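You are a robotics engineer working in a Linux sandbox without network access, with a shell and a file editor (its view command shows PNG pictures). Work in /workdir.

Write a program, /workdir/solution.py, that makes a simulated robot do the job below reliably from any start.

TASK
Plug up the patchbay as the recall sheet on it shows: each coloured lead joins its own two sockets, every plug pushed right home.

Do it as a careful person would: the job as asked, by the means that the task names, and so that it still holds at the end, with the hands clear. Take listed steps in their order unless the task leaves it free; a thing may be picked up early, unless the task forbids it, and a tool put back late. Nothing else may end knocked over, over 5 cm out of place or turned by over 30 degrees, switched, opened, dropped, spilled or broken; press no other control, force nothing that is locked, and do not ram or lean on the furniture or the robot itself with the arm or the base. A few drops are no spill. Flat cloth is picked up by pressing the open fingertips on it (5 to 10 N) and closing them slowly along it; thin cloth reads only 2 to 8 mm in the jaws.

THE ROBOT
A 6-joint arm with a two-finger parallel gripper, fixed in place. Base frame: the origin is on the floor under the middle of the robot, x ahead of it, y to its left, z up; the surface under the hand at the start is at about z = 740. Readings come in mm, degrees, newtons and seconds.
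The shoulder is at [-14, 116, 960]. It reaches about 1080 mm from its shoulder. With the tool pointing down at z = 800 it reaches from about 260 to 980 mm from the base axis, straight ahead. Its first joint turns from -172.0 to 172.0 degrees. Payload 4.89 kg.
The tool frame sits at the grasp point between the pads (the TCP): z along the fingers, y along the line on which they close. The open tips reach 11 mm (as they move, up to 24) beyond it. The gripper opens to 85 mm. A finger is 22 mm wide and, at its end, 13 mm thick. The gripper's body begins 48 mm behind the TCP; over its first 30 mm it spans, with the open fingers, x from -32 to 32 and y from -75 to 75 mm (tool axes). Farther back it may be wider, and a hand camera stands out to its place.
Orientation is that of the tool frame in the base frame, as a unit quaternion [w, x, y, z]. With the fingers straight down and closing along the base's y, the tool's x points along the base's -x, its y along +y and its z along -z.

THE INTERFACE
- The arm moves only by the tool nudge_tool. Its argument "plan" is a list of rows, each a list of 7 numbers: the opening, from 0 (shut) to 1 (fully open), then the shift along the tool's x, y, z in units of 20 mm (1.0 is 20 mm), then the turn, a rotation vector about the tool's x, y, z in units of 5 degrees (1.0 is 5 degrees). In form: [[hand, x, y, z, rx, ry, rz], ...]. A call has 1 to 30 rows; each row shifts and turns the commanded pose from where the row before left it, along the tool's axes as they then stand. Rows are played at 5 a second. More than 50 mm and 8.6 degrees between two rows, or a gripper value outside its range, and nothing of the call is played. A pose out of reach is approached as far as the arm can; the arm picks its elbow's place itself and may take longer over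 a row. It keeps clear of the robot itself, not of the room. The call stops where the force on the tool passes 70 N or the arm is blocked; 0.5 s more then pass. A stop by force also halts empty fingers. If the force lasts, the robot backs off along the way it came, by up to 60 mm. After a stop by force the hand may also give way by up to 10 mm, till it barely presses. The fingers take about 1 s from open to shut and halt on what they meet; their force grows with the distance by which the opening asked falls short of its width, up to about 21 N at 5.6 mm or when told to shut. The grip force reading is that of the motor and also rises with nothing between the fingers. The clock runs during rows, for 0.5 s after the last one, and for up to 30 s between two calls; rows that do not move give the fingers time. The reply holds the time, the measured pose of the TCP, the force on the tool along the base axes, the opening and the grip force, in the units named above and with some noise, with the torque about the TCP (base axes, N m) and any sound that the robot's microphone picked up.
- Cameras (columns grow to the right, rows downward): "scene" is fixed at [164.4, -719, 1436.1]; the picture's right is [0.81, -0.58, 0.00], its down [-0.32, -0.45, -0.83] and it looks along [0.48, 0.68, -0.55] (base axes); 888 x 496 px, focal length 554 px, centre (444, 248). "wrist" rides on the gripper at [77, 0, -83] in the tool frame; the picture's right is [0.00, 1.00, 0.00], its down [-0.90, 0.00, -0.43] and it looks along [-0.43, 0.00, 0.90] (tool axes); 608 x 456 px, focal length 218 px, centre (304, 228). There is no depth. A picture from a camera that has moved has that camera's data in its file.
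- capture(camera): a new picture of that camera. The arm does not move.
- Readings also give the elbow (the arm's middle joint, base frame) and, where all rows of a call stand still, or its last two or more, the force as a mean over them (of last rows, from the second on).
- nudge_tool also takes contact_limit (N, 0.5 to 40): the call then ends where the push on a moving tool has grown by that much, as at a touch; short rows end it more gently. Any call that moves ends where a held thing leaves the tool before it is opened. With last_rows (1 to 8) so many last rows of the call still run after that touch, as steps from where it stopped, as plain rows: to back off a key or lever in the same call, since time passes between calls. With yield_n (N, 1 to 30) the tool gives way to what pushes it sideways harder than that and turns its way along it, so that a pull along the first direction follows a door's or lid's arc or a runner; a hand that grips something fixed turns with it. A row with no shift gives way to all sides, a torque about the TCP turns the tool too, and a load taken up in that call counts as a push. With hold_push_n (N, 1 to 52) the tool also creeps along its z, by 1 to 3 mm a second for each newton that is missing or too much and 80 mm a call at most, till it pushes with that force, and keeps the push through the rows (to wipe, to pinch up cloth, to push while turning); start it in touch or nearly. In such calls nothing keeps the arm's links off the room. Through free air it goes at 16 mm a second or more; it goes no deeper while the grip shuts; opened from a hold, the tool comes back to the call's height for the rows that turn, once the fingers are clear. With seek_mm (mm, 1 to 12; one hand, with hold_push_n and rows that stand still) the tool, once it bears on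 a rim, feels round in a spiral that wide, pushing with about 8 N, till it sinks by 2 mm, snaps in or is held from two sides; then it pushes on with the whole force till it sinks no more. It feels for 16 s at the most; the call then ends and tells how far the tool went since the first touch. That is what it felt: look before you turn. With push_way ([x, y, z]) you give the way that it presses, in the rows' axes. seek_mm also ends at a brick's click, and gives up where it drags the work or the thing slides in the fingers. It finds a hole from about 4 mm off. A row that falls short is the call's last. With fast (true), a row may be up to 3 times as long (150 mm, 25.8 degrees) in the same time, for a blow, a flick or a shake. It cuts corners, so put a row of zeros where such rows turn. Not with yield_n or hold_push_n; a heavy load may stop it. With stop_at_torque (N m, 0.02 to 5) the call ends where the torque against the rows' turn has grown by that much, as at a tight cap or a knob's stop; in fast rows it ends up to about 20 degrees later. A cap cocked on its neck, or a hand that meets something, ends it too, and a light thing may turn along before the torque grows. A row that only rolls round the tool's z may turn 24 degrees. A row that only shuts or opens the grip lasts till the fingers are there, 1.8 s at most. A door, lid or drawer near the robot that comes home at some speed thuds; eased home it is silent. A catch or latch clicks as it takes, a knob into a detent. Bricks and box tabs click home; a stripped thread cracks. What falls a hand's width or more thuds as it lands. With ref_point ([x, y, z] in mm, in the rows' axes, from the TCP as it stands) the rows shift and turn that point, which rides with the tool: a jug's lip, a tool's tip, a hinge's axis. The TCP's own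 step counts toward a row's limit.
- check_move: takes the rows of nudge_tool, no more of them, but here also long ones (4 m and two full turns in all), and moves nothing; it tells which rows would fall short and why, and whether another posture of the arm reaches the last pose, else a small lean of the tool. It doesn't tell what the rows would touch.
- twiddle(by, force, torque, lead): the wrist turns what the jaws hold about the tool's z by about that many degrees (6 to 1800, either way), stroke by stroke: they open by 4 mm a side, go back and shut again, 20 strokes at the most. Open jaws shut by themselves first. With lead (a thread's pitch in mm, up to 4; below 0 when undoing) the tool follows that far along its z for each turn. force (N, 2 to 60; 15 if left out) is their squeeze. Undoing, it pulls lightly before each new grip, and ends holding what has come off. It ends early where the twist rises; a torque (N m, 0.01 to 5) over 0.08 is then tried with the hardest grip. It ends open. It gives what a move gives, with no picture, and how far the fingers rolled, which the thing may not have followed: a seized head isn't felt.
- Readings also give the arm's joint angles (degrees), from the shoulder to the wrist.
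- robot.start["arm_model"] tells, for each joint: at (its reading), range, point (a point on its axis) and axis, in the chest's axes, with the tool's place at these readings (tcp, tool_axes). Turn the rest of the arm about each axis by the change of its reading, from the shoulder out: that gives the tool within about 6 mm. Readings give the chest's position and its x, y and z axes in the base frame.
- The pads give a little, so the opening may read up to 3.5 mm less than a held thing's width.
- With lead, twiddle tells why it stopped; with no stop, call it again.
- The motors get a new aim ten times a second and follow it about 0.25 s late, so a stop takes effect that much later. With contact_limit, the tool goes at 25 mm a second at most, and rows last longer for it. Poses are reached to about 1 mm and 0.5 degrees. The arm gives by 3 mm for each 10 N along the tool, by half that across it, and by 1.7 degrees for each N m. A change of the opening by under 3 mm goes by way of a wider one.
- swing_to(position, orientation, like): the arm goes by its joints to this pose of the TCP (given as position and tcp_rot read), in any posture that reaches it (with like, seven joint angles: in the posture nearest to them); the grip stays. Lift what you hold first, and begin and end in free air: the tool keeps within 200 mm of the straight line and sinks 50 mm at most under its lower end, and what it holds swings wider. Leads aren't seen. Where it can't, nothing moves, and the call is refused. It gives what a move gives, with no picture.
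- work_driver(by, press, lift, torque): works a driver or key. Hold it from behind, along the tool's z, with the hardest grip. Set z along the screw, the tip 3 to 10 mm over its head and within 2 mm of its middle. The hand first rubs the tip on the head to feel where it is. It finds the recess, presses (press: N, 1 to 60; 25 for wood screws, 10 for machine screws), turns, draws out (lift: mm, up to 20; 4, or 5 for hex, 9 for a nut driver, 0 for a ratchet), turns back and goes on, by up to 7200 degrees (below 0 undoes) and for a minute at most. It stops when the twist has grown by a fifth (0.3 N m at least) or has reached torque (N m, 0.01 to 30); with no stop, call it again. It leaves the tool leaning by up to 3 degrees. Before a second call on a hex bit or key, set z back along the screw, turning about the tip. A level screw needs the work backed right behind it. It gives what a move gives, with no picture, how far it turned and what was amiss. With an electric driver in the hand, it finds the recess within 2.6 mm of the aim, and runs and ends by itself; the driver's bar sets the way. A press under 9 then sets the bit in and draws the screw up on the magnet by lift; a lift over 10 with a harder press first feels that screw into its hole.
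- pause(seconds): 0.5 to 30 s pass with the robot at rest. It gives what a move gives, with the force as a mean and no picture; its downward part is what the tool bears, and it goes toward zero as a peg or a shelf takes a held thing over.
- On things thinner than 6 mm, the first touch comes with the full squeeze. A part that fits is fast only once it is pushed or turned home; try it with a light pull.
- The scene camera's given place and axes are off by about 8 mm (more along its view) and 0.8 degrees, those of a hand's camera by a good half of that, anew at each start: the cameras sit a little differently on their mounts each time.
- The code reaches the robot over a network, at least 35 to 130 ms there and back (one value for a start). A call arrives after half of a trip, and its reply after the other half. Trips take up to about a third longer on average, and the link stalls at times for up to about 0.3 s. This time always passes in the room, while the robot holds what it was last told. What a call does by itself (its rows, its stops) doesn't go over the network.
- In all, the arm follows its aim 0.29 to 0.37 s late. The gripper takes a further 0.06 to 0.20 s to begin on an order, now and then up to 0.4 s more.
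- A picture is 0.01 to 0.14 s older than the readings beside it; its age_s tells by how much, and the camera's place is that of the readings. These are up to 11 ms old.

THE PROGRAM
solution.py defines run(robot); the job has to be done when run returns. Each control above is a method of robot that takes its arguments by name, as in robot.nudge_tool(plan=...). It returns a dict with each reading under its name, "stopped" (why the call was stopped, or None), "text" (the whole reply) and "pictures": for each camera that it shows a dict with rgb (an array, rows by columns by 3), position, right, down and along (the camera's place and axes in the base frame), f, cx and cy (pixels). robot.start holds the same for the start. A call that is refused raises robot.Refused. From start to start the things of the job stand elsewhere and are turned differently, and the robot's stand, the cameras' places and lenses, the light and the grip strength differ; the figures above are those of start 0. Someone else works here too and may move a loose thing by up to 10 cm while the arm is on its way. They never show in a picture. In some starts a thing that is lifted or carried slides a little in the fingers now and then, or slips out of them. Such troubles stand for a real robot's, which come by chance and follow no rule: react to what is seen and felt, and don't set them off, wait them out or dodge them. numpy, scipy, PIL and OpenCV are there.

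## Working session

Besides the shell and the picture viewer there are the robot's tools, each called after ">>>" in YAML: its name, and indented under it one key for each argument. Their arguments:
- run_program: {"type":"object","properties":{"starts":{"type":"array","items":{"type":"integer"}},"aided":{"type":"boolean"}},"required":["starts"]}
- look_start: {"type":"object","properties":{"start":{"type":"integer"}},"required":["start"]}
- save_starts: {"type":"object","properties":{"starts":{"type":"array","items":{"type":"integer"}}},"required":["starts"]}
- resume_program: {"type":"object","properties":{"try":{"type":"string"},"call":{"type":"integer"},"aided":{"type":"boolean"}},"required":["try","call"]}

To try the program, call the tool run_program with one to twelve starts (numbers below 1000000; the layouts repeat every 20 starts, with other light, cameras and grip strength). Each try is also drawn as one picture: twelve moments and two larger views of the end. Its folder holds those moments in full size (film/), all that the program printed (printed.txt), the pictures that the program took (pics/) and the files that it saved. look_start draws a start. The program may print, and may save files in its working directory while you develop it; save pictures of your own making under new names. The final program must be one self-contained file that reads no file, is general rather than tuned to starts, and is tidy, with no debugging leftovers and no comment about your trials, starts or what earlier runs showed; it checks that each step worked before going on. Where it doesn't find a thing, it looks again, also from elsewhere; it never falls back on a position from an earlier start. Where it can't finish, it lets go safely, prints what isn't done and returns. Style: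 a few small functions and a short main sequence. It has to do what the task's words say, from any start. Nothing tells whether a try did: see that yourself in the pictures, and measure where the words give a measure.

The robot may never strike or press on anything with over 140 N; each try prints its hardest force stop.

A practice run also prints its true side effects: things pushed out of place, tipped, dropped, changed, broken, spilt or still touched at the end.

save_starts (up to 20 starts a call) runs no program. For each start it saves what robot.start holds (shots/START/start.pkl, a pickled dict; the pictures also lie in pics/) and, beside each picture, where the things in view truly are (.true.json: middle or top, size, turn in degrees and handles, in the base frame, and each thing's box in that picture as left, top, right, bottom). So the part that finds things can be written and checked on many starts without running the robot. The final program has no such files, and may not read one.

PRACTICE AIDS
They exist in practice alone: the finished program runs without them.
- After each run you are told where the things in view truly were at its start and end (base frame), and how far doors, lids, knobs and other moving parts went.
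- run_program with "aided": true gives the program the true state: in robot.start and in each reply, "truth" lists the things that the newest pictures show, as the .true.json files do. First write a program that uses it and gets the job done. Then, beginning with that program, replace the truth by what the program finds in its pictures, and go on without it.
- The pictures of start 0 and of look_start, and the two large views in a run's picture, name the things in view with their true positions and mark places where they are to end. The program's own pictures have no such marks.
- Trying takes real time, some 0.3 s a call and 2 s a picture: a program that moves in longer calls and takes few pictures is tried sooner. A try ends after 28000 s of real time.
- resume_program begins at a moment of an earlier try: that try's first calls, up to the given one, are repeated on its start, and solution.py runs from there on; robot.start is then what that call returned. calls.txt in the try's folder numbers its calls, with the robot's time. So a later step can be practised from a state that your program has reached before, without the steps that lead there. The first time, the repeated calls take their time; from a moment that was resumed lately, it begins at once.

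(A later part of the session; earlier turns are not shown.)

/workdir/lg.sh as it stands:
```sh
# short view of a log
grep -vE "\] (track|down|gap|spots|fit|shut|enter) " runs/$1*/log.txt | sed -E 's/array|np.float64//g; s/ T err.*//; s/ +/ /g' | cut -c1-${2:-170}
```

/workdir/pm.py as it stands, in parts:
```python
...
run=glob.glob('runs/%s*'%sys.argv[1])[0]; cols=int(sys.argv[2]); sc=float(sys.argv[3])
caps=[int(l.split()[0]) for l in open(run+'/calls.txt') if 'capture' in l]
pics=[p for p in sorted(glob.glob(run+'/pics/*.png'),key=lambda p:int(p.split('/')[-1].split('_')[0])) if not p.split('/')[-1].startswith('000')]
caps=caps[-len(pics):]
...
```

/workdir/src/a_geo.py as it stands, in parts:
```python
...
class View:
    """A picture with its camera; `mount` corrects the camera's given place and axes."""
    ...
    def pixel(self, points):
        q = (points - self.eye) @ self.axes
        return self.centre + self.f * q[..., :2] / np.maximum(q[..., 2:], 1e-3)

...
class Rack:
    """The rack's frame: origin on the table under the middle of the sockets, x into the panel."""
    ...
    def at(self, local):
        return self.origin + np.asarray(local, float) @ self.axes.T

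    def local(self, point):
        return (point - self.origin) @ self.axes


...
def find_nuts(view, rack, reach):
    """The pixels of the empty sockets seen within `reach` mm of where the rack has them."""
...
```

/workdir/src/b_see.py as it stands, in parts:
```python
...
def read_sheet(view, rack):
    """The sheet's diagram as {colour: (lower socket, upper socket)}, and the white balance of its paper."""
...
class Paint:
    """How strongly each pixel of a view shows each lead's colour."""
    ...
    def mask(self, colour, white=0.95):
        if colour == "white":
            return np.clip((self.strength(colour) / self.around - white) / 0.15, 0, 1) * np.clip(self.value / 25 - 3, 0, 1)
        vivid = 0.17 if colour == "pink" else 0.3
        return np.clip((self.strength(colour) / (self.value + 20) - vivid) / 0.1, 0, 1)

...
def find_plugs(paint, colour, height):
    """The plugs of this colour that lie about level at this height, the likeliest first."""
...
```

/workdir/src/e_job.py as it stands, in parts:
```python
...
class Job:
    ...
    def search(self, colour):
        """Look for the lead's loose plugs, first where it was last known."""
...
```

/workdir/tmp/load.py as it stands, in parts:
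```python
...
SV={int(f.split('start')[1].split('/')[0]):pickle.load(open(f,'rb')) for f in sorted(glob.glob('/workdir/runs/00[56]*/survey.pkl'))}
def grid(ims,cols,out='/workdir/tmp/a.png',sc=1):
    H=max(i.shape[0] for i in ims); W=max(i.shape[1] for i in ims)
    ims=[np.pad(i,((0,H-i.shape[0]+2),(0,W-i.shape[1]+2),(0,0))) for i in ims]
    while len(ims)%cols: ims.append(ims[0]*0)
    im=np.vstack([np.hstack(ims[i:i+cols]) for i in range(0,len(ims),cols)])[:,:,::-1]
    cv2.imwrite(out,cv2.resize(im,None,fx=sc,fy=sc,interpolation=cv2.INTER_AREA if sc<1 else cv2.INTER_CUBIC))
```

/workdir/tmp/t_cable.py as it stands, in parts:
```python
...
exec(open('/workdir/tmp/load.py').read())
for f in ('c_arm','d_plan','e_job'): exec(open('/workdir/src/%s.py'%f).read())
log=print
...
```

View /workdir/tmp/b.png

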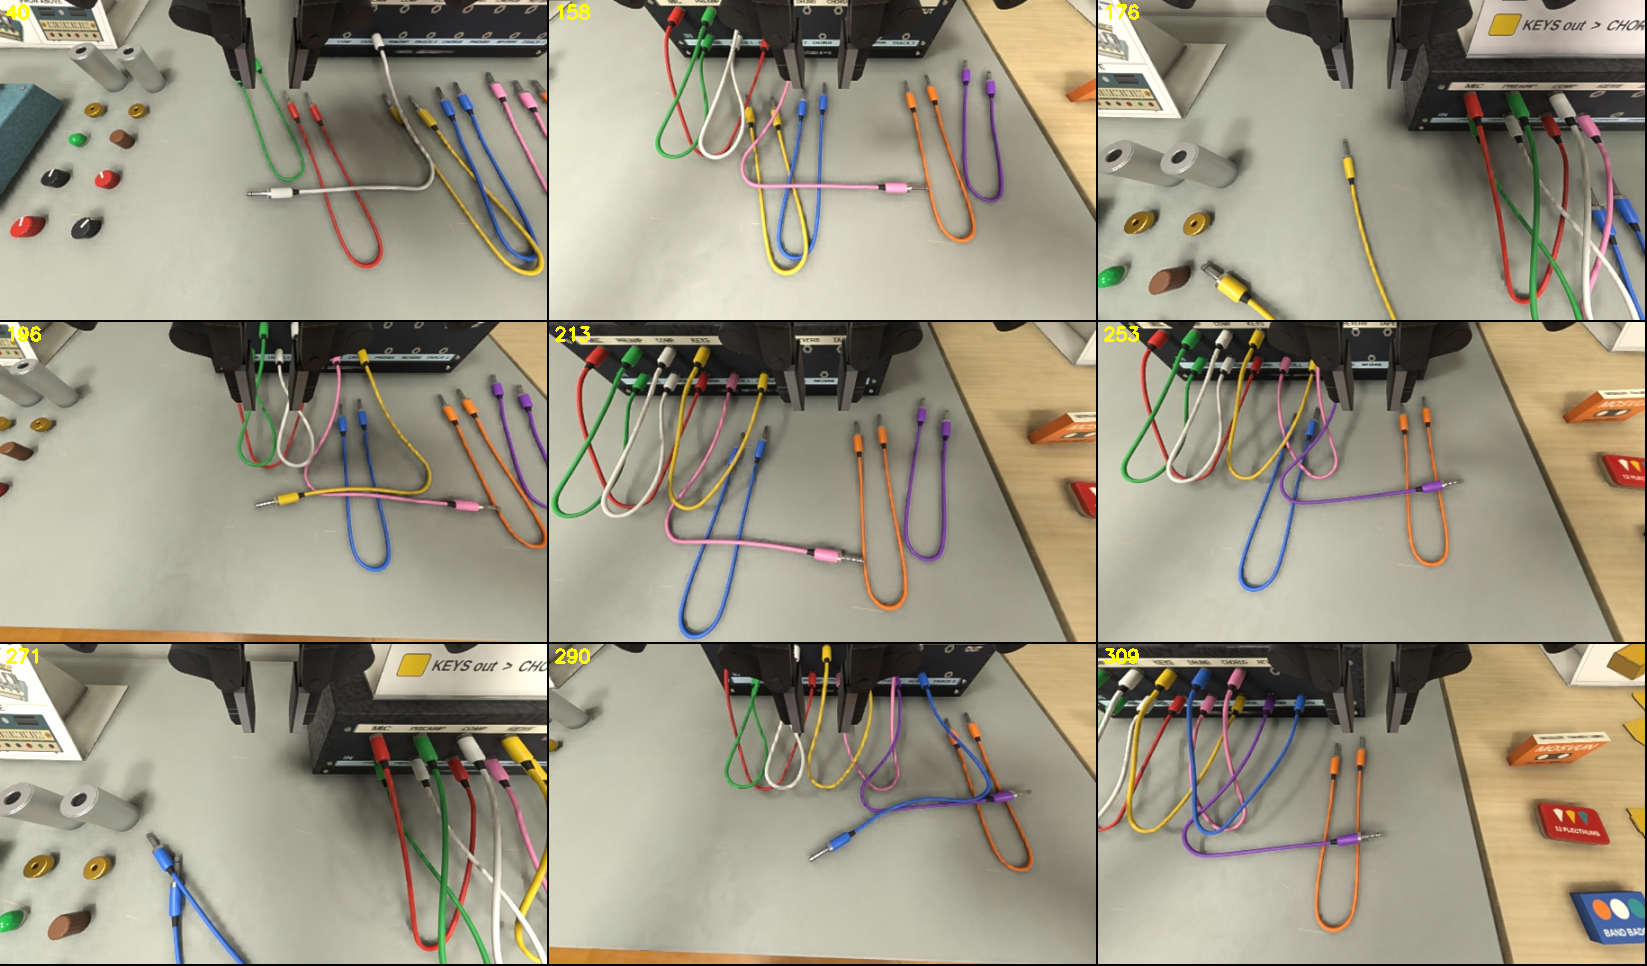

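View /workdir/runs/013_start56/film.png

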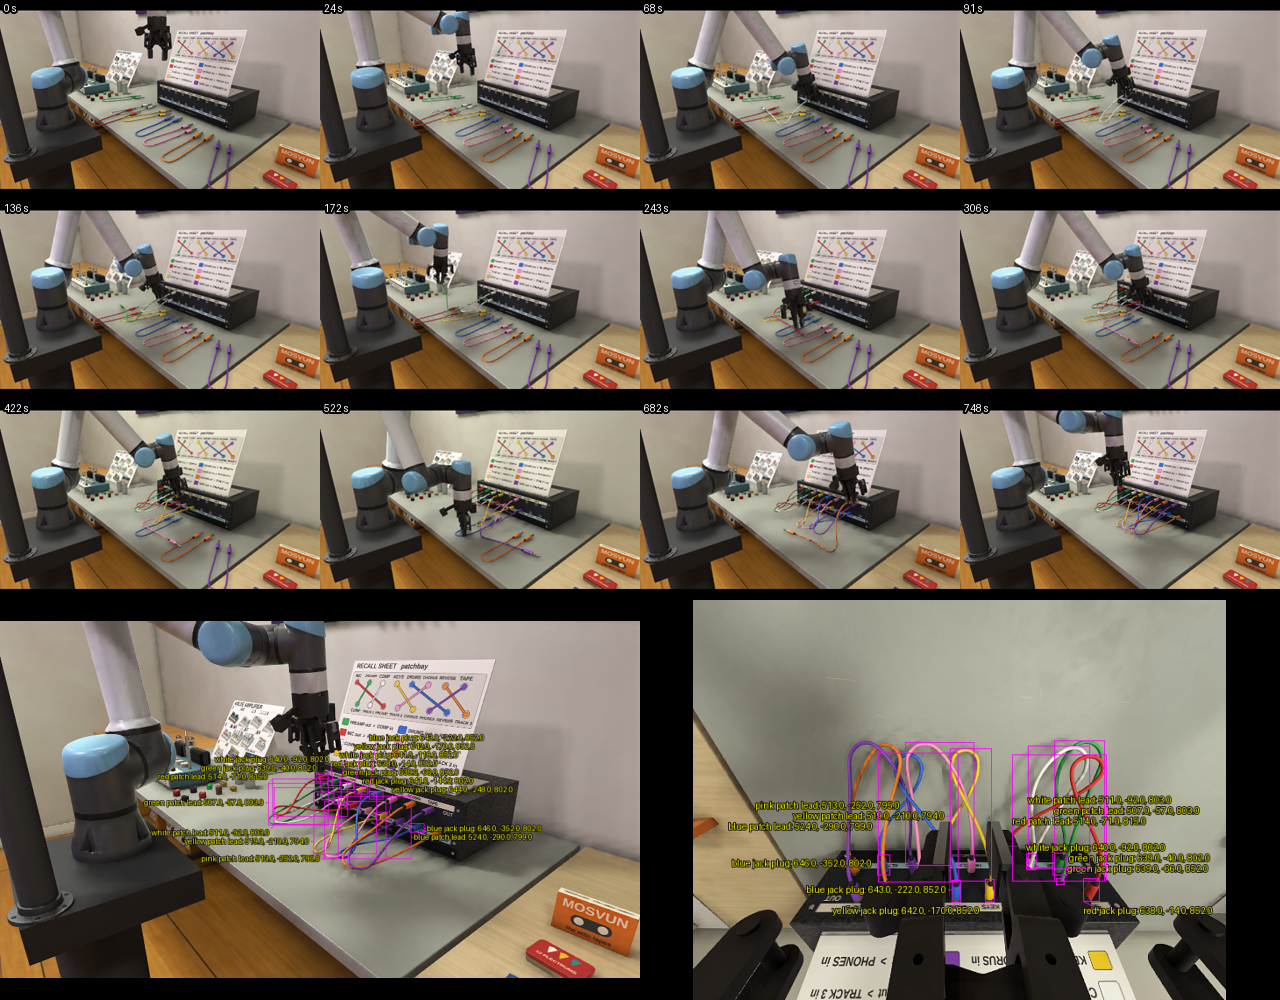

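```bash
cd /workdir; cat > tmp/rp.py <<'E'
# replay helpers
import pickle,glob,sys,time,json,re
for f in ('a_geo','b_see','c_arm','d_plan','e_job'): exec(open('/workdir/src/%s.py'%f).read())
np.set_printoptions(precision=2,suppress=True,linewidth=180)
log=lambda *a:None
PATCH=dict(green=(8,1),red=(10,0),white=(9,2),yellow=(12,3),blue=(14,4),pink=(11,5),orange=(15,6),purple=(13,7))
class Run:
    def __init__(s,n):
        s.dir=glob.glob('/workdir/runs/%s*'%n)[0]
        caps=[int(l.split()[0]) for l in open(s.dir+'/calls.txt') if 'capture' in l]
        pics=[p for p in sorted(glob.glob(s.dir+'/pics/*.png'),key=lambda p:int(p.split('/')[-1].split('_')[0])) if not p.split('/')[-1].startswith('000')]
        s.pics=dict(zip(caps,pics)); s.lines=open(s.dir+'/log.txt').read().split('\n')
        l=[l for l in s.lines if '] rack ' in l][0]; n0=int(l[1:].split()[0])
        a,b=[np.array(x.split(),float) for x in re.findall(r'\[([^\]]*)\]',l)[1:3]]
        s.rack,s.mount=Rack(a),b
        s.balance=read_sheet(View(s.pic(n0+2),b),s.rack)[1]
    def pic(s,n):
        f=s.pics[max(c for c in s.pics if c<=n)]; j=json.load(open(f[:-4]+'.json'))
        return {**{k:np.array(v) if isinstance(v,list) else v for k,v in j.items()},'rgb':cv2.imread(f)[:,:,::-1].copy()}
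    def paint(s,n): return Paint(View(s.pic(n),s.mount),s.balance)
    def job(s,n):
        j=Job.__new__(Job); j.rack,j.mount,j.balance,j.patch,j.plugged,j.missed=s.rack,s.mount,s.balance,PATCH,{},[]
        cur=None
        for l in s.lines:
            if not l.startswith('[') or int(l[1:].split()[0])>n: continue
            m=re.search(r'== (\w+) (\d+)',l)
            if m: cur=m.group(1),int(m.group(2))
            if '] push' in l and l.endswith(' 1'): j.plugged[cur[1]]=cur[0]
        return j
def grid(ims,cols,out='/workdir/tmp/a.png',sc=1):
    ims=[np.repeat(np.uint8(np.clip(i,0,1)*255)[...,None],3,2) if i.ndim==2 else i for i in ims]
    H=max(i.shape[0] for i in ims); W=max(i.shape[1] for i in ims)
    ims=[np.pad(i,((0,H-i.shape[0]+2),(0,W-i.shape[1]+2),(0,0))) for i in ims]
    while len(ims)%cols: ims.append(ims[0]*0)
    im=np.vstack([np.hstack(ims[i:i+cols]) for i in range(0,len(ims),cols)])[:,:,::-1]
    cv2.imwrite(out,cv2.resize(im,None,fx=sc,fy=sc,interpolation=cv2.INTER_AREA if sc<1 else cv2.INTER_CUBIC))
E
cat > tmp/t1.py <<'E'
exec(open('/workdir/tmp/rp.py').read())
r=Run('012'); p=r.paint(213)
print([(r.rack.local(q.middle),q.yaw,q.score) for q in find_plugs(p,'pink',r.rack.table+7)])
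u,v=p.view.pixel(r.rack.at([-268,-145,7])).astype(int)
sl=np.s_[v-30:v+30,u-50:u+50]
print(p.view.rgb[v,u],p.hue[v,u],p.chroma[v,u],p.value[v,u],p.grey)
grid([p.view.rgb[sl],p.mask('pink')[sl],p.dark[sl]],3,sc=4)
for n in ('011','012','013'):
    r=Run(n); out=[]
    for l in r.lines:
        m=re.match(r'\[(\d+) .*== (\w+) (\d+)',l)
        if m and int(m.group(3))>=8:
            c=int(m.group(1))+2; out.append((16-len(r.job(c).plugged),len(find_nuts(View(r.pic(c),r.mount),r.rack,4))))
    print(n,out)
E
python3 tmp/t1.py
```

```text
[(array([24.37, 41.06,  7.  ]), np.float64(44.0), np.float32(0.5247326)), (array([-267.63, -145.71,    7.  ]), np.float64(-92.0), np.float32(0.4920602)), (array([-4.14, 45.49,  7.  ]), np.float64(-164.0), np.float32(0.48699602))]
[252 160 193] 320.59875 83.69881 239.24664 155.2641744023035
011 [(16, 11), (14, 12), (12, 8), (10, 7), (9, 5), (9, 5), (9, 6), (9, 4), (9, 6), (6, 3), (5, 3), (5, 3), (3, 2)]
012 [(16, 12), (14, 12), (12, 7), (10, 6), (9, 4), (9, 4), (6, 2), (5, 3), (5, 3), (2, 1)]
013 [(16, 11), (14, 12), (12, 7), (10, 7), (9, 4), (9, 4), (6, 2), (5, 3), (5, 3), (2, 1)]
```

View /workdir/tmp/a.png

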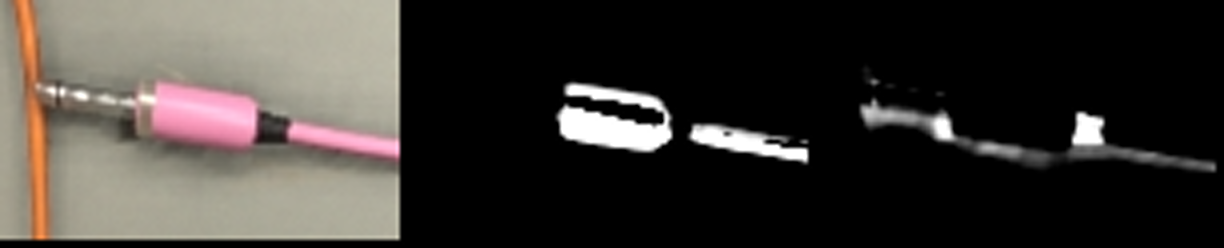

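```bash
cd /workdir && ls && wc -l src/* && cat build.sh lg.sh && cat src/a_geo.py
```

```text
__pycache__
base.py
build.sh
lg.sh
main.py
mont.py
pics
pm.py
runs
shots
solution.py
src
src_old1
start0
tmp
  124 src/a_geo.py
  223 src/b_see.py
   96 src/c_arm.py
   43 src/d_plan.py
   34 src/dev.py
  383 src/e_job.py
  903 total
cd /workdir; cat src/a_geo.py src/b_see.py src/c_arm.py src/d_plan.py src/e_job.py src/dev.py $1 > solution.py; python3 -m py_compile solution.py && python3 -m pyflakes solution.py 2>/dev/null | head
# short view of a log
grep -vE "\] (track|down|gap|spots|fit|shut|enter) " runs/$1*/log.txt | sed -E 's/array|np.float64//g; s/ T err.*//; s/ +/ /g' | cut -c1-${2:-170}
from functools import cache
from itertools import takewhile

import cv2
import numpy as np
from scipy import ndimage
from scipy.optimize import least_squares, linear_sum_assignment
from scipy.spatial.transform import Rotation

UP = np.array([0.0, 0.0, 1.0])

# The patchbay, in mm: two staggered rows of eight sockets, each row beside a light label strip.
PITCH, ROW_GAP, LOW_ROW = 52.0, 50.0, 62.5
SOCKETS = np.array([[0.0, PITCH * (3.75 - i - 0.5 * low), LOW_ROW + ROW_GAP * (1 - low)]
                    for low in (0, 1) for i in range(8)])


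def turn(axis, degrees):
    return Rotation.from_euler(axis, degrees, degrees=True).as_matrix()


def tool_rot(yaw, tilt):
    """The tool heading `yaw`, its fingers swung forward from straight down by `tilt`."""
    return turn("z", yaw) @ turn("y", -tilt) @ np.diag([-1.0, 1.0, -1.0])


class View:
    """A picture with its camera; `mount` corrects the camera's given place and axes."""

    def __init__(self, picture, mount=np.zeros(6)):
        self.picture, self.rgb, self.f = picture, picture["rgb"], picture["f"]
        axes = np.column_stack([picture[k] for k in ("right", "down", "along")])
        self.eye = picture["position"] + axes @ mount[:3]
        self.axes = axes @ Rotation.from_rotvec(mount[3:], degrees=True).as_matrix()
        self.centre = np.array([picture["cx"], picture["cy"]]) - 0.5
        self.yaw = np.degrees(np.arctan2(-axes[0, 0], axes[1, 0]))

    def pixel(self, points):
        q = (points - self.eye) @ self.axes
        return self.centre + self.f * q[..., :2] / np.maximum(q[..., 2:], 1e-3)

    def sample(self, image, points):
        uv = self.pixel(points).astype(np.float32)
        return cv2.remap(image, uv[..., 0], uv[..., 1], cv2.INTER_LINEAR)

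    def grey(self):
        return self.rgb.astype(np.float32).mean(axis=2)


class Rack:
    """The rack's frame: origin on the table under the middle of the sockets, x into the panel."""

    def __init__(self, pose):
        self.pose, self.origin, self.yaw = np.array(pose), np.array(pose[:3]), pose[3]
        self.axes = turn("z", self.yaw)
        self.inward, self.table = self.axes[:, 0], pose[2]

    def at(self, local):
        return self.origin + np.asarray(local, float) @ self.axes.T

    def local(self, point):
        return (point - self.origin) @ self.axes


def spot_rack(view, table):
    """Search the table for the two light strips on the dark panel; gives the rack and its contrast."""
    along = np.linspace(-215, 215, 15)
    strips = (LOW_ROW - 14.6, LOW_ROW + ROW_GAP + 14.6)
    light = [(y, z) for y in np.r_[along, [-218, 218] * 3] for z in strips]
    dark = [(y, z) for y in along for z in (30, 75, 100, 142)] + [(y, z) for y in [-229, 229] * 3 for z in strips]
    y, z = np.array(light + dark).T
    grey = cv2.GaussianBlur(view.grey(), (0, 0), 0.7)

    def best(xs, ys, yaws):
        found = []
        for yaw in yaws:
            places = np.stack(np.meshgrid(xs, ys, [table]), -1).reshape(-1, 1, 3)
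            seen = np.minimum(view.sample(grey, places + np.column_stack([0 * y, y, z]) @ turn("z", yaw).T), 130)
            score = seen[:, :len(light)].mean(1) - seen[:, len(light):].mean(1)
            found.append((score.max(), *places[score.argmax(), 0], yaw))
        return max(found)

    _, x0, y0, _, yaw = best(np.arange(450, 1100, 8), np.arange(-450, 451, 15), np.arange(-30, 31, 3))
    near = np.arange(-20, 21)
    score, *pose = best(x0 + near, y0 + 2 * near, yaw + near[::2] / 5)
    return Rack(pose), score


def nut_pattern(step):
    """A socket's hexagonal nut with its dark hole, and the part of it that is compared."""
    y, z = np.meshgrid(*[np.arange(-8, 8.01, step)] * 2)
    flats = np.max([abs(y * np.cos(a) + z * np.sin(a)) for a in np.radians([30, 90, 150])], axis=0)
    nut = cv2.GaussianBlur(((flats < 6.4) & (np.hypot(y, z) > 3.5)).astype(np.float32), (0, 0), 0.5 / step)
    return nut, ((abs(z) < 5.5) & (abs(y) < 8)).astype(np.float32)


def find_nuts(view, rack, reach):
    """The pixels of the empty sockets seen within `reach` mm of where the rack has them."""
    step, grey, found = 0.25, np.sqrt(view.grey()), {}
    nut, mask = nut_pattern(step)
    y, z = np.meshgrid(*[np.arange(-8 - reach, 8.01 + reach, step)] * 2)
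    for i, socket in enumerate(SOCKETS):
        points = rack.at(socket + np.stack([0 * y, y, z], -1))
        fit = cv2.matchTemplate(view.sample(grey, points), nut, cv2.TM_CCOEFF_NORMED, mask=mask)
        fit = np.nan_to_num(fit, posinf=0, neginf=0)
        row, col = np.unravel_index(fit.argmax(), fit.shape)
        if fit.max() > 0.75 and 0 < min(row, col) and max(row, col) < len(fit) - 1:
            found[i] = view.pixel(points[row + len(nut) // 2, col + len(nut) // 2])
    return found


def calibrate(pictures, rack, mount, doubt=(500, 500, 500, 100, 25, 25, 25, 3, 3, 3)):
    """Fit the rack's pose and the hand camera's mount to the sockets in these pictures; counts those seen."""
    x = guess = np.r_[rack.pose, mount]
    for reach in (10, 4):
        nuts = [find_nuts(View(p, x[4:]), Rack(x[:4]), reach) for p in pictures]

        def misses(x):
            places = Rack(x[:4]).at(SOCKETS)
            off = [View(p, x[4:]).pixel(places[list(n)]) - list(n.values()) for p, n in zip(pictures, nuts) if n]
            return np.concatenate([*map(np.ravel, off), (x - guess) / doubt])

        x = least_squares(misses, x, loss="soft_l1", f_scale=0.3).x
    return Rack(x[:4]), x[4:], min(map(len, nuts))
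```

```bash
cd /workdir && cat src/b_see.py
```

```text
# The leads' hues and how far they may stray, in degrees; the white lead has none.
HUES = {"red": (1, 14), "orange": (24, 14), "yellow": (47, 14), "green": (134, 22), "blue": (223, 20),
        "purple": (270, 20), "pink": (328, 21)}
COLOURS = [*HUES, "white"]

# A plug along its axis, in mm from the middle of its coloured barrel.
BOOT_END, BARREL_END, BARREL_FRONT, COLLAR, TIP, RADIUS = -24.5, -15.1, 14.8, 19.0, 49.0, 7.0


def hue_and_chroma(rgb):
    hsv = cv2.cvtColor(rgb.astype(np.float32), cv2.COLOR_RGB2HSV)
    return hsv[..., 0], hsv[..., 1] * hsv[..., 2], hsv[..., 2]


def hue_gap(hue, colour):
    return abs((hue - HUES[colour][0] + 180) % 360 - 180)


def read_sheet(view, rack):
    """The sheet's diagram as {colour: (lower socket, upper socket)}, and the white balance of its paper."""
    y, up = np.meshgrid(np.arange(230.0, -231, -1), np.arange(300.0, 140, -1))
    flat = view.sample(view.rgb, rack.at(np.stack([18 + 0.353 * up, y, 150 + 0.935 * up], -1)))
    paper = np.median(flat.reshape(-1, 3), axis=0)
    hue, chroma, _ = hue_and_chroma(cv2.blur(flat * (paper.mean() / paper), (7, 7)))
    lattices = [(np.repeat([row, row + round(62.5 * size)], 8), np.round(col - SOCKETS[:, 1] * size * 48 / 52).astype(int))
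                for row in range(30, 85) for col in range(215, 246) for size in (0.96, 0.98, 1, 1.02, 1.04)]
    dots = max(lattices, key=lambda lattice: chroma[lattice].sum())
    tinted = chroma[dots] > 0.2 * paper.mean()
    cost = np.array([np.where(tinted, hue_gap(hue[dots], c), 90) for c in HUES] + [90.0 * tinted])
    upper, lower = (linear_sum_assignment(cost[:, row:row + 8])[1] + row for row in (0, 8))
    if max(cost[range(8), upper].max(), cost[range(8), lower].max()) > 18:
        return None, None
    return {c: (int(lower[i]), int(upper[i])) for i, c in enumerate(COLOURS)}, paper.mean() / paper


class Paint:
    """How strongly each pixel of a view shows each lead's colour."""

    def __init__(self, view, balance):
        self.view, rgb = view, cv2.GaussianBlur(view.rgb * balance, (0, 0), 0.6)
        _, chroma, value = hue_and_chroma(rgb)
        grey = np.median(rgb[(chroma < 0.12 * value) & (value > 50)], axis=0)
        self.hue, self.chroma, self.value = hue_and_chroma(rgb * grey.mean() / grey)
        self.around = cv2.medianBlur(np.uint8(np.clip(self.value, 0, 255)), 51).astype(np.float32) + 1
        self.dark = np.clip(2.2 - 3 * self.value / self.around, 0, 1)
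        self.grey = grey.mean()

    def strength(self, colour):
        if colour == "white":
            return np.maximum(self.value - 2.5 * self.chroma, 0)
        return self.chroma * np.clip((HUES[colour][1] - hue_gap(self.hue, colour)) / 6, 0, 1)

    def mask(self, colour, white=0.95):
        if colour == "white":
            return np.clip((self.strength(colour) / self.around - white) / 0.15, 0, 1) * np.clip(self.value / 25 - 3, 0, 1)
        vivid = 0.17 if colour == "pink" else 0.3
        return np.clip((self.strength(colour) / (self.value + 20) - vivid) / 0.1, 0, 1)

    def cable(self, colour):
        return self.mask(colour, white=1.08)

    def bare(self, but=None):
        """Where nothing but the grey table shows, or the lead of that colour."""
        tinted = np.clip((self.chroma / (self.value + 20) - 0.15) / 0.1, 0, 1)
        bare = (1 - np.maximum(tinted, self.cable("white"))) * (self.value > 0.3 * self.grey)
        return (np.maximum(bare, cv2.dilate(self.cable(but), np.ones((5, 5)))) if but else bare).astype(np.float32)


class Plug:
    """A plug's pose: the middle of its barrel, and the yaw and rise of its axis in degrees."""

    def __init__(self, colour, pose, score=0.0):
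        self.colour, self.pose, self.score = colour, np.array(pose, float), score
        self.middle, (self.yaw, self.rise) = self.pose[:3], self.pose[3:]
        yaw, rise = np.radians(self.pose[3:])
        self.axis = np.array([np.cos(yaw) * np.cos(rise), np.sin(yaw) * np.cos(rise), np.sin(rise)])
        self.side = np.array([-np.sin(yaw), np.cos(yaw), 0])

    def axes(self):
        return turn("z", self.yaw) @ turn("y", -self.rise)

    def moved(self, rot, shift):
        x, y, z = rot @ self.axis
        angles = np.degrees([np.arctan2(y, x), np.arcsin(z)])
        return Plug(self.colour, [*(rot @ self.middle + shift), *angles], self.score)


def skin(middle, axis, eye, spots):
    """Points on plugs, given as (along the axis, radius, angle from the side that faces the eye)."""
    middle, axis = middle[..., None, :], axis[..., None, :]
    across = np.cross(axis, eye - middle)
    across /= np.linalg.norm(across, axis=-1, keepdims=True)
    along, radius, angle = spots.T[..., None]
    angle = np.radians(angle)
    return middle + along * axis + radius * (np.cos(angle) * np.cross(across, axis) + np.sin(angle) * across)


BARREL_SPOTS = [(s, RADIUS, a) for s in (-10, -5, 0, 5, 10, 13) for a in (-40, 0, 40)]
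BOOT_SPOTS = [(s, 3.5, a) for s in (-22, -20, -18) for a in (-15, 15)]
CABLE_SPOTS = [(s, 2.5, 0) for s in (-29, -32, -35)]
BARE_SPOTS = [(s, 10, a) for s in (-8, 0, 8) for a in (-90, 90)] + [(17.5, RADIUS, 0), (26, 3, 0), (32, 3, 0), (40, 3, 0)]
LOOK_SPOTS = [BARREL_SPOTS, BOOT_SPOTS, CABLE_SPOTS, BARE_SPOTS]


def likeness(paint, mask, middles, axes):
    """From 0 to 1, how much the picture looks like a plug of the mask's colour at each pose."""
    view = paint.view
    barrel, boot, cable, bare = (
        view.sample(image, skin(middles, axes, view.eye, np.array(spots, float))).mean(-1)
        for image, spots in zip((mask, paint.dark * (1 - mask), mask, mask), LOOK_SPOTS))
    return barrel * (0.3 + 0.7 * boot) * (0.7 + 0.3 * cable) * (1 - 0.9 * bare)


def find_plugs(paint, colour, height):
    """The plugs of this colour that lie about level at this height, the likeliest first."""
    view, mask = paint.view, paint.mask(colour)
    x, y = np.meshgrid(np.arange(-120, 300, 1.5), np.arange(-330, 330, 1.5))
    ground = np.array([*view.eye[:2], height]) + np.stack([x, y, 0 * x], -1) @ turn("z", view.yaw).T
    thick = cv2.blur(view.sample(mask, ground), (7, 7))
    middles = ground[(thick > 0.7) & (np.linalg.norm(ground - view.eye, axis=-1) < 1.9 * (view.eye[2] - height))]
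    middles = middles[::len(middles) // 2500 + 1]
    if not len(middles):
        return []
    yaws = np.arange(-180, 180, 8)
    scores = np.array([likeness(paint, mask, middles, turn("z", yaw)[:, 0]) for yaw in yaws])
    plugs = []
    while scores.max() > 0.4 and len(plugs) < 4:
        k, i = np.unravel_index(scores.argmax(), scores.shape)
        plugs.append(Plug(colour, [*middles[i], yaws[k], 0], scores.max()))
        scores[:, np.linalg.norm(middles - middles[i], axis=1) < 12] = 0
    return plugs


# Points on the edges of a plug's colour, as for skin(), each with its way out along and across the axis.
EDGES = np.array([(s, RADIUS, a, 0, 1) for s in np.linspace(-11, 13, 9) for a in (-90, 90)]
                 + [(BARREL_FRONT, RADIUS, a, 1, 0) for a in np.linspace(-40, 40, 7)]
                 + [(BARREL_END, 4.2, a, -1, 0) for a in np.linspace(-30, 30, 5)]
                 + [(BOOT_END, 2.6, a, 1, 0) for a in (-20, 0, 20)])


def outline(plug, eye):
    """The edge points of a plug as seen from `eye`, and points 1 mm outside of these."""
    graze = np.degrees(np.arccos(RADIUS / max(np.linalg.norm(np.cross(plug.axis, eye - plug.middle)), 20)))
    inside = np.column_stack([EDGES[:, :2], np.clip(EDGES[:, 2], -graze, graze)])
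    outside = inside + np.pad(EDGES[:, 3:], ((0, 0), (0, 1)))
    return skin(plug.middle, plug.axis, eye, inside), skin(plug.middle, plug.axis, eye, outside)


def find_edges(paint, strength, plug, reach):
    """For each outline point: the nearby pixel where the colour ends, the way out there, and whether it is sharp."""
    inner, outer = (paint.view.pixel(p) for p in outline(plug, paint.view.eye))
    scale = paint.view.f / np.linalg.norm(plug.middle - paint.view.eye)
    way = (outer - inner) / np.linalg.norm(outer - inner, axis=1, keepdims=True)
    steps = np.arange(-reach * scale - 1, reach * scale + 1, 0.1)
    line = inner[:, None] + steps[:, None] * way[:, None]
    profile = ndimage.map_coordinates(strength, [line[..., 1], line[..., 0]], order=1)
    fall = -ndimage.gaussian_filter1d(profile, 6, order=1, mode="nearest")
    best = (fall * np.exp(-0.5 * (steps / (reach * scale)) ** 2)).argmax(1)
    for _ in range(8):
        best = np.clip(best + np.sign(np.gradient(fall, axis=1)[range(len(best)), best]).astype(int), 0, len(steps) - 1)
    sharp = (fall[range(len(best)), best] > 0.006 * profile.max(1) + 0.1) & (best > 3) & (best < len(steps) - 4)
    bleed = 0.07 if plug.colour == "white" else 0.28
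    return inner + (steps[best, None] + bleed) * way, way, sharp


def fit_plug(paints, guess, doubt, sides=True):
    """Fit a plug's outline to the views, trusting the guess within `doubt`; its score is the share that fits."""
    plug, strengths = guess, [p.strength(guess.colour) for p in paints]
    used = np.tile(sides | (EDGES[:, 3] != 0), len(paints))
    for reach in (5, 2.5, 1.5):
        edges = [find_edges(p, s, plug, reach) for p, s in zip(paints, strengths)]
        sharp = np.concatenate([e[2] for e in edges]) & used

        def misses(pose):
            off = [((p.view.pixel(outline(Plug(None, pose), p.view.eye)[0]) - at) * way).sum(1)
                   for p, (at, way, _) in zip(paints, edges)]
            return np.r_[np.concatenate(off)[sharp], 0.5 * (pose - guess.pose) / doubt]

        fit = least_squares(misses, plug.pose, loss="cauchy", f_scale=0.4 * reach, x_scale=doubt, max_nfev=25)
        plug = Plug(guess.colour, fit.x, (abs(fit.fun[:-5]) < 0.8).sum() / used.sum())
    return plug


def locate(far, plug, near, candidates, table):
    """A plug found in the far view, measured together with the one in the near view that matches it; or None."""
    matches = []
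    for other in candidates:
        rays = np.column_stack([plug.middle - far.view.eye, near.view.eye - other.middle])
        along = np.linalg.lstsq(rays, near.view.eye - far.view.eye, rcond=None)[0]
        miss = np.linalg.norm(rays @ along - near.view.eye + far.view.eye)
        middle = near.view.eye - along[1] * rays[:, 1]
        if miss < 6 and -8 < middle[2] - table < 80:
            matches.append((miss + 0.1 * (middle[2] - table), [*middle, other.yaw, 0]))
    if not matches:
        return None
    plug = fit_plug([far, near], Plug(plug.colour, min(matches)[1]), np.array([6, 6, 6, 12, 6.0]))
    return plug if plug.score > 0.5 else None


def patch_of(xs, ys):
    """The points of a level grid, as offsets."""
    return np.array([(x, y, 0) for x in xs for y in ys], float)


def find_cable(paint, colour, height):
    """Places where this lead lies with bare table on both sides: the points, their yaws and how clear they are."""
    view, mask, bare = paint.view, paint.cable(colour), paint.bare()
    ground = np.array([*view.eye[:2], height]) + patch_of(range(-80, 250, 2), range(-250, 250, 2)) @ turn("z", view.yaw).T
    points = ground[view.sample(mask, ground.reshape(-1, 250, 3)).ravel() > 0.6]
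    points = np.r_[ground[:1], points[::len(points) // 3000 + 1]]
    line, pads = patch_of(range(-12, 13, 4), [0]), patch_of((-10, 0, 10), (-21, -16, -11, -6, 6, 11, 16, 21))
    yaws = np.arange(-90, 90, 10)
    scores = np.array([view.sample(mask, points[:, None] + line @ turn("z", yaw).T).mean(1)
                       * view.sample(bare, points[:, None] + pads @ turn("z", yaw).T).mean(1) ** 2 for yaw in yaws])
    return points, yaws[scores.argmax(0)], scores.max(0)


def off_far_end(points, root):
    """How far each point of a cable is from the place just short of its farthest reach from `root`."""
    reach = np.linalg.norm(points - root, axis=1)
    return abs(reach - reach.max() + 18)
```

```bash
cd /workdir && cat src/c_arm.py src/d_plan.py src/dev.py
```

```text
TILT, ROLL, OPEN = 20.0, 38.0, 22.0
# Where a plug sits in the hand, in level axes at the TCP, and the corners of the hand in its own axes.
GRIP = Plug(None, [5.0, 0, -20.5, 0, 0])
HAND = np.array([(x, side * y, z) for side in (-1, 1) for x, y, z in [
    (-11, 25, 22), (11, 25, 22), (-18, 50, -25), (18, 50, -25), (-32, 45, -48), (32, 45, -48), (100, 45, -75)]])


def hand_pose(grip, plug, roll=0.0):
    """The TCP's pose that puts a plug, held as in `grip`, at the pose of `plug`, the hand leaning right by `roll`."""
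    level = plug.axes() @ turn("x", roll) @ grip.axes().T
    return plug.middle - level @ grip.middle, level @ tool_rot(0, TILT)


def wrist_at(pos, rot):
    """Where the arm's wrist is at this pose, from the first joint's axis at shoulder height."""
    return pos - 242 * rot[:, 2] - [60, 0, 960]


def in_reach(pos, rot):
    """The position, drawn in toward the robot if the arm can't stretch that far."""
    wrist = wrist_at(pos, rot)
    most = np.hypot(100 + np.sqrt(805 ** 2 - wrist[2] ** 2), 134)
    return pos - max(1 - most / np.hypot(*wrist[:2]), 0) * wrist * [1, 1, 0]


def can_reach(pos, rot):
    """Whether the pose is within the arm's stretch and the range of its last joint."""
    x, y, _ = wrist_at(pos, rot)
    twist = np.arctan2(-rot[0, 1], rot[1, 1]) - np.arctan2(y, x) + np.arctan2(134, np.hypot(x, y))
    return np.allclose(in_reach(pos, rot), pos) and np.hypot(*pos[:2]) > 290 and abs(np.degrees(twist)) < 165


class Arm:
    """The arm's latest readings, and straight moves of the TCP in the base frame."""

    def __init__(self, robot):
        self.robot, self.opening, self.snaps = robot, 85.0, 0
        self.note(robot.start)
        picture, level = robot.start["pictures"]["wrist"], tool_rot(0, TILT) @ self.rot.T
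        self.camera = {k: level @ picture[k] for k in ("right", "down", "along")}
        self.camera["position"] = level @ (picture["position"] - self.pos)

    def note(self, reply):
        w, x, y, z = reply["tcp_rot"]
        self.pos, self.rot = np.array(reply["position"]), Rotation.from_quat([x, y, z, w]).as_matrix()
        self.force, self.width = np.array(reply["ft_force"]), reply["grip_width"]
        self.snaps += "snap" in str(reply.get("heard"))
        return reply

    def play(self, rows, **options):
        """Play rows; False if the robot stopped them."""
        return not self.note(self.robot.nudge_tool(plan=rows, **options))["stopped"]

    def follow(self, poses, step=30.0, still=0, **options):
        """Go straight from pose to pose in rows of at most `step` mm; False if stopped or fallen short."""
        rows, ends, pos, rot = [], [], self.pos, self.rot
        for next_pos, next_rot in poses:
            way = in_reach(next_pos, next_rot) - pos
            twist = Rotation.from_matrix(rot.T @ next_rot).as_rotvec(degrees=True)
            count = int(np.ceil(max(np.linalg.norm(way) / step, np.linalg.norm(twist) / 8, 1)))
            for i in range(count):
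                along = Rotation.from_rotvec(-twist * i / count, degrees=True).apply(rot.T @ way)
                rows.append([self.opening / 85, *(along / count / 20).tolist(), *(twist / count / 5).tolist()])
                ends.append(pos + way * (i + 1) / count)
            pos, rot = pos + way, next_rot
        rows += [[self.opening / 85, 0, 0, 0, 0, 0, 0]] * still
        ends += [pos] * still
        for i in range(0, len(rows), 30):
            if not self.play(rows[i:i + 30], **options) or np.linalg.norm(self.pos - ends[:i + 30][-1]) > 15:
                log("   SHORT", self.pos, ends[:i + 30][-1], DEV["text"][-200:].replace("\n", " ")) if not options else None
                return False
        return True

    def move(self, pos, rot=None, **options):
        return self.follow([(pos, self.rot if rot is None else rot)], **options)

    def settle(self, pos, rot):
        """Go to a pose and correct what the readings still show amiss."""
        for _ in range(4):
            self.move(pos, rot, step=10, still=1)
            if np.linalg.norm(self.pos - pos) < 0.6:
                break

    def relax(self):
        """Give way to the force on the tool."""
        if np.linalg.norm(self.force) > 3:
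            self.move(self.pos + 0.15 * self.force, still=1)

    def grip(self, opening):
        self.opening = opening
        self.follow([], still=2)

    def picture(self):
        return self.robot.capture(camera="wrist")["pictures"]["wrist"]


# How far from the panel the loops of plugged leads reach, in mm.
LOOPS = 255


def lean_for(socket, taken):
    """How far the hand must lean to reach a socket past the plugs that are in; None if it can't."""
    steps = {round((SOCKETS[socket, 1] - SOCKETS[s, 1]) / (PITCH / 2)) for s in taken}
    if socket < 8 or not steps & {-1, 1}:
        return 0.0
    return next((way * ROLL for way in (1, -1) if not steps & {way, 2 * way, 3 * way}), None)


def covered(place, patch, taken, margin):
    """How many of the leads that hang from the taken sockets pass over a place on the table."""
    spans = ([SOCKETS[s, 1] for s in ends if s in taken] for ends in patch.values())
    return sum(place[0] > -LOOPS and min(ys) - margin < place[1] < max(ys) + margin for ys in spans if ys)


def plan(patch, places, plugged, given_up):
    """The steps (colour, socket, lean) that leave the fewest leads half plugged or buried under others."""
    def next_socket(colour, taken):
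        return next((s for s in patch[colour] if s not in taken and s not in given_up), None)

    @cache
    def best(taken, waiting):
        options = [(1000 * (16 - len(taken)), ())]
        for colour in patch:
            socket, others = next_socket(colour, taken), tuple(c for c in waiting if c != colour)
            if socket is None or (lean := lean_for(socket, taken)) is None or len(others) == len(waiting) > 1:
                continue
            cost = 20 * len(others) + 10 * bool(lean)
            if colour in waiting:
                cost += 25 * (colour != waiting[-1])
            else:
                cost += sum(10 * covered(places[colour], patch, taken, margin) ** 0.5 for margin in (0, 20, 40))
                cost += 40 * covered(SOCKETS[socket], patch, taken, 0)
            rest, steps = best(taken | {socket}, others + (colour,) * (next_socket(colour, taken | {socket}) is not None))
            options.append((cost + rest, ((colour, socket, lean), *steps)))
        return min(options)

    return best(frozenset(plugged), tuple(c for c in plugged.values() if next_socket(c, plugged) is not None))[1]


import pickle, time, sys
np.set_printoptions(precision=1, suppress=True, linewidth=200)
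T0 = time.time()
LOG = open("log.txt", "w")
DEV = {"truth": None, "n": 0, "calls": 0, "t": 0}
def log(*a):
    print("[%d %.0f %.0f]" % (DEV["calls"], DEV["t"], time.time()-T0), *[("%.2f" % x if isinstance(x, float) else x) for x in a], file=LOG, flush=True)
def truth(plug):
    best = None
    for t in DEV["truth"] or []:
        if t["name"] == plug.colour + " jack plug":
            d = plug.middle + 12 * plug.axis - t["centre"]
            if np.linalg.norm(d) < 20:
                best = "T err %s yaw %.1f tilt %s" % (plug.axes().T @ d, (plug.yaw - t.get("yaw", 0)) % 180 - 90, t.get("tilt"))
    return best
class Spy:
    def __init__(s, robot):
        s.r = robot; s.start = robot.start; s.Refused = robot.Refused
    def __getattr__(s, name):
        f = getattr(s.r, name)
        def g(**k):
            r = f(**k); DEV["calls"] += 1; DEV["text"] = r.get("text", ""); DEV["t"] = r.get("t", DEV["t"])
            if name == "capture":
                DEV["truth"] = r.get("truth")
            if r.get("heard") and r.get("heard") != "snap":
                log("   HEARD", r.get("heard"))
            if r.get("stopped") and "as much as was asked" not in r["stopped"]:
                log("   STOP", r["stopped"][:200])
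            return r
        return g
def scene(job):
    job.arm.robot.capture(camera="scene")
```

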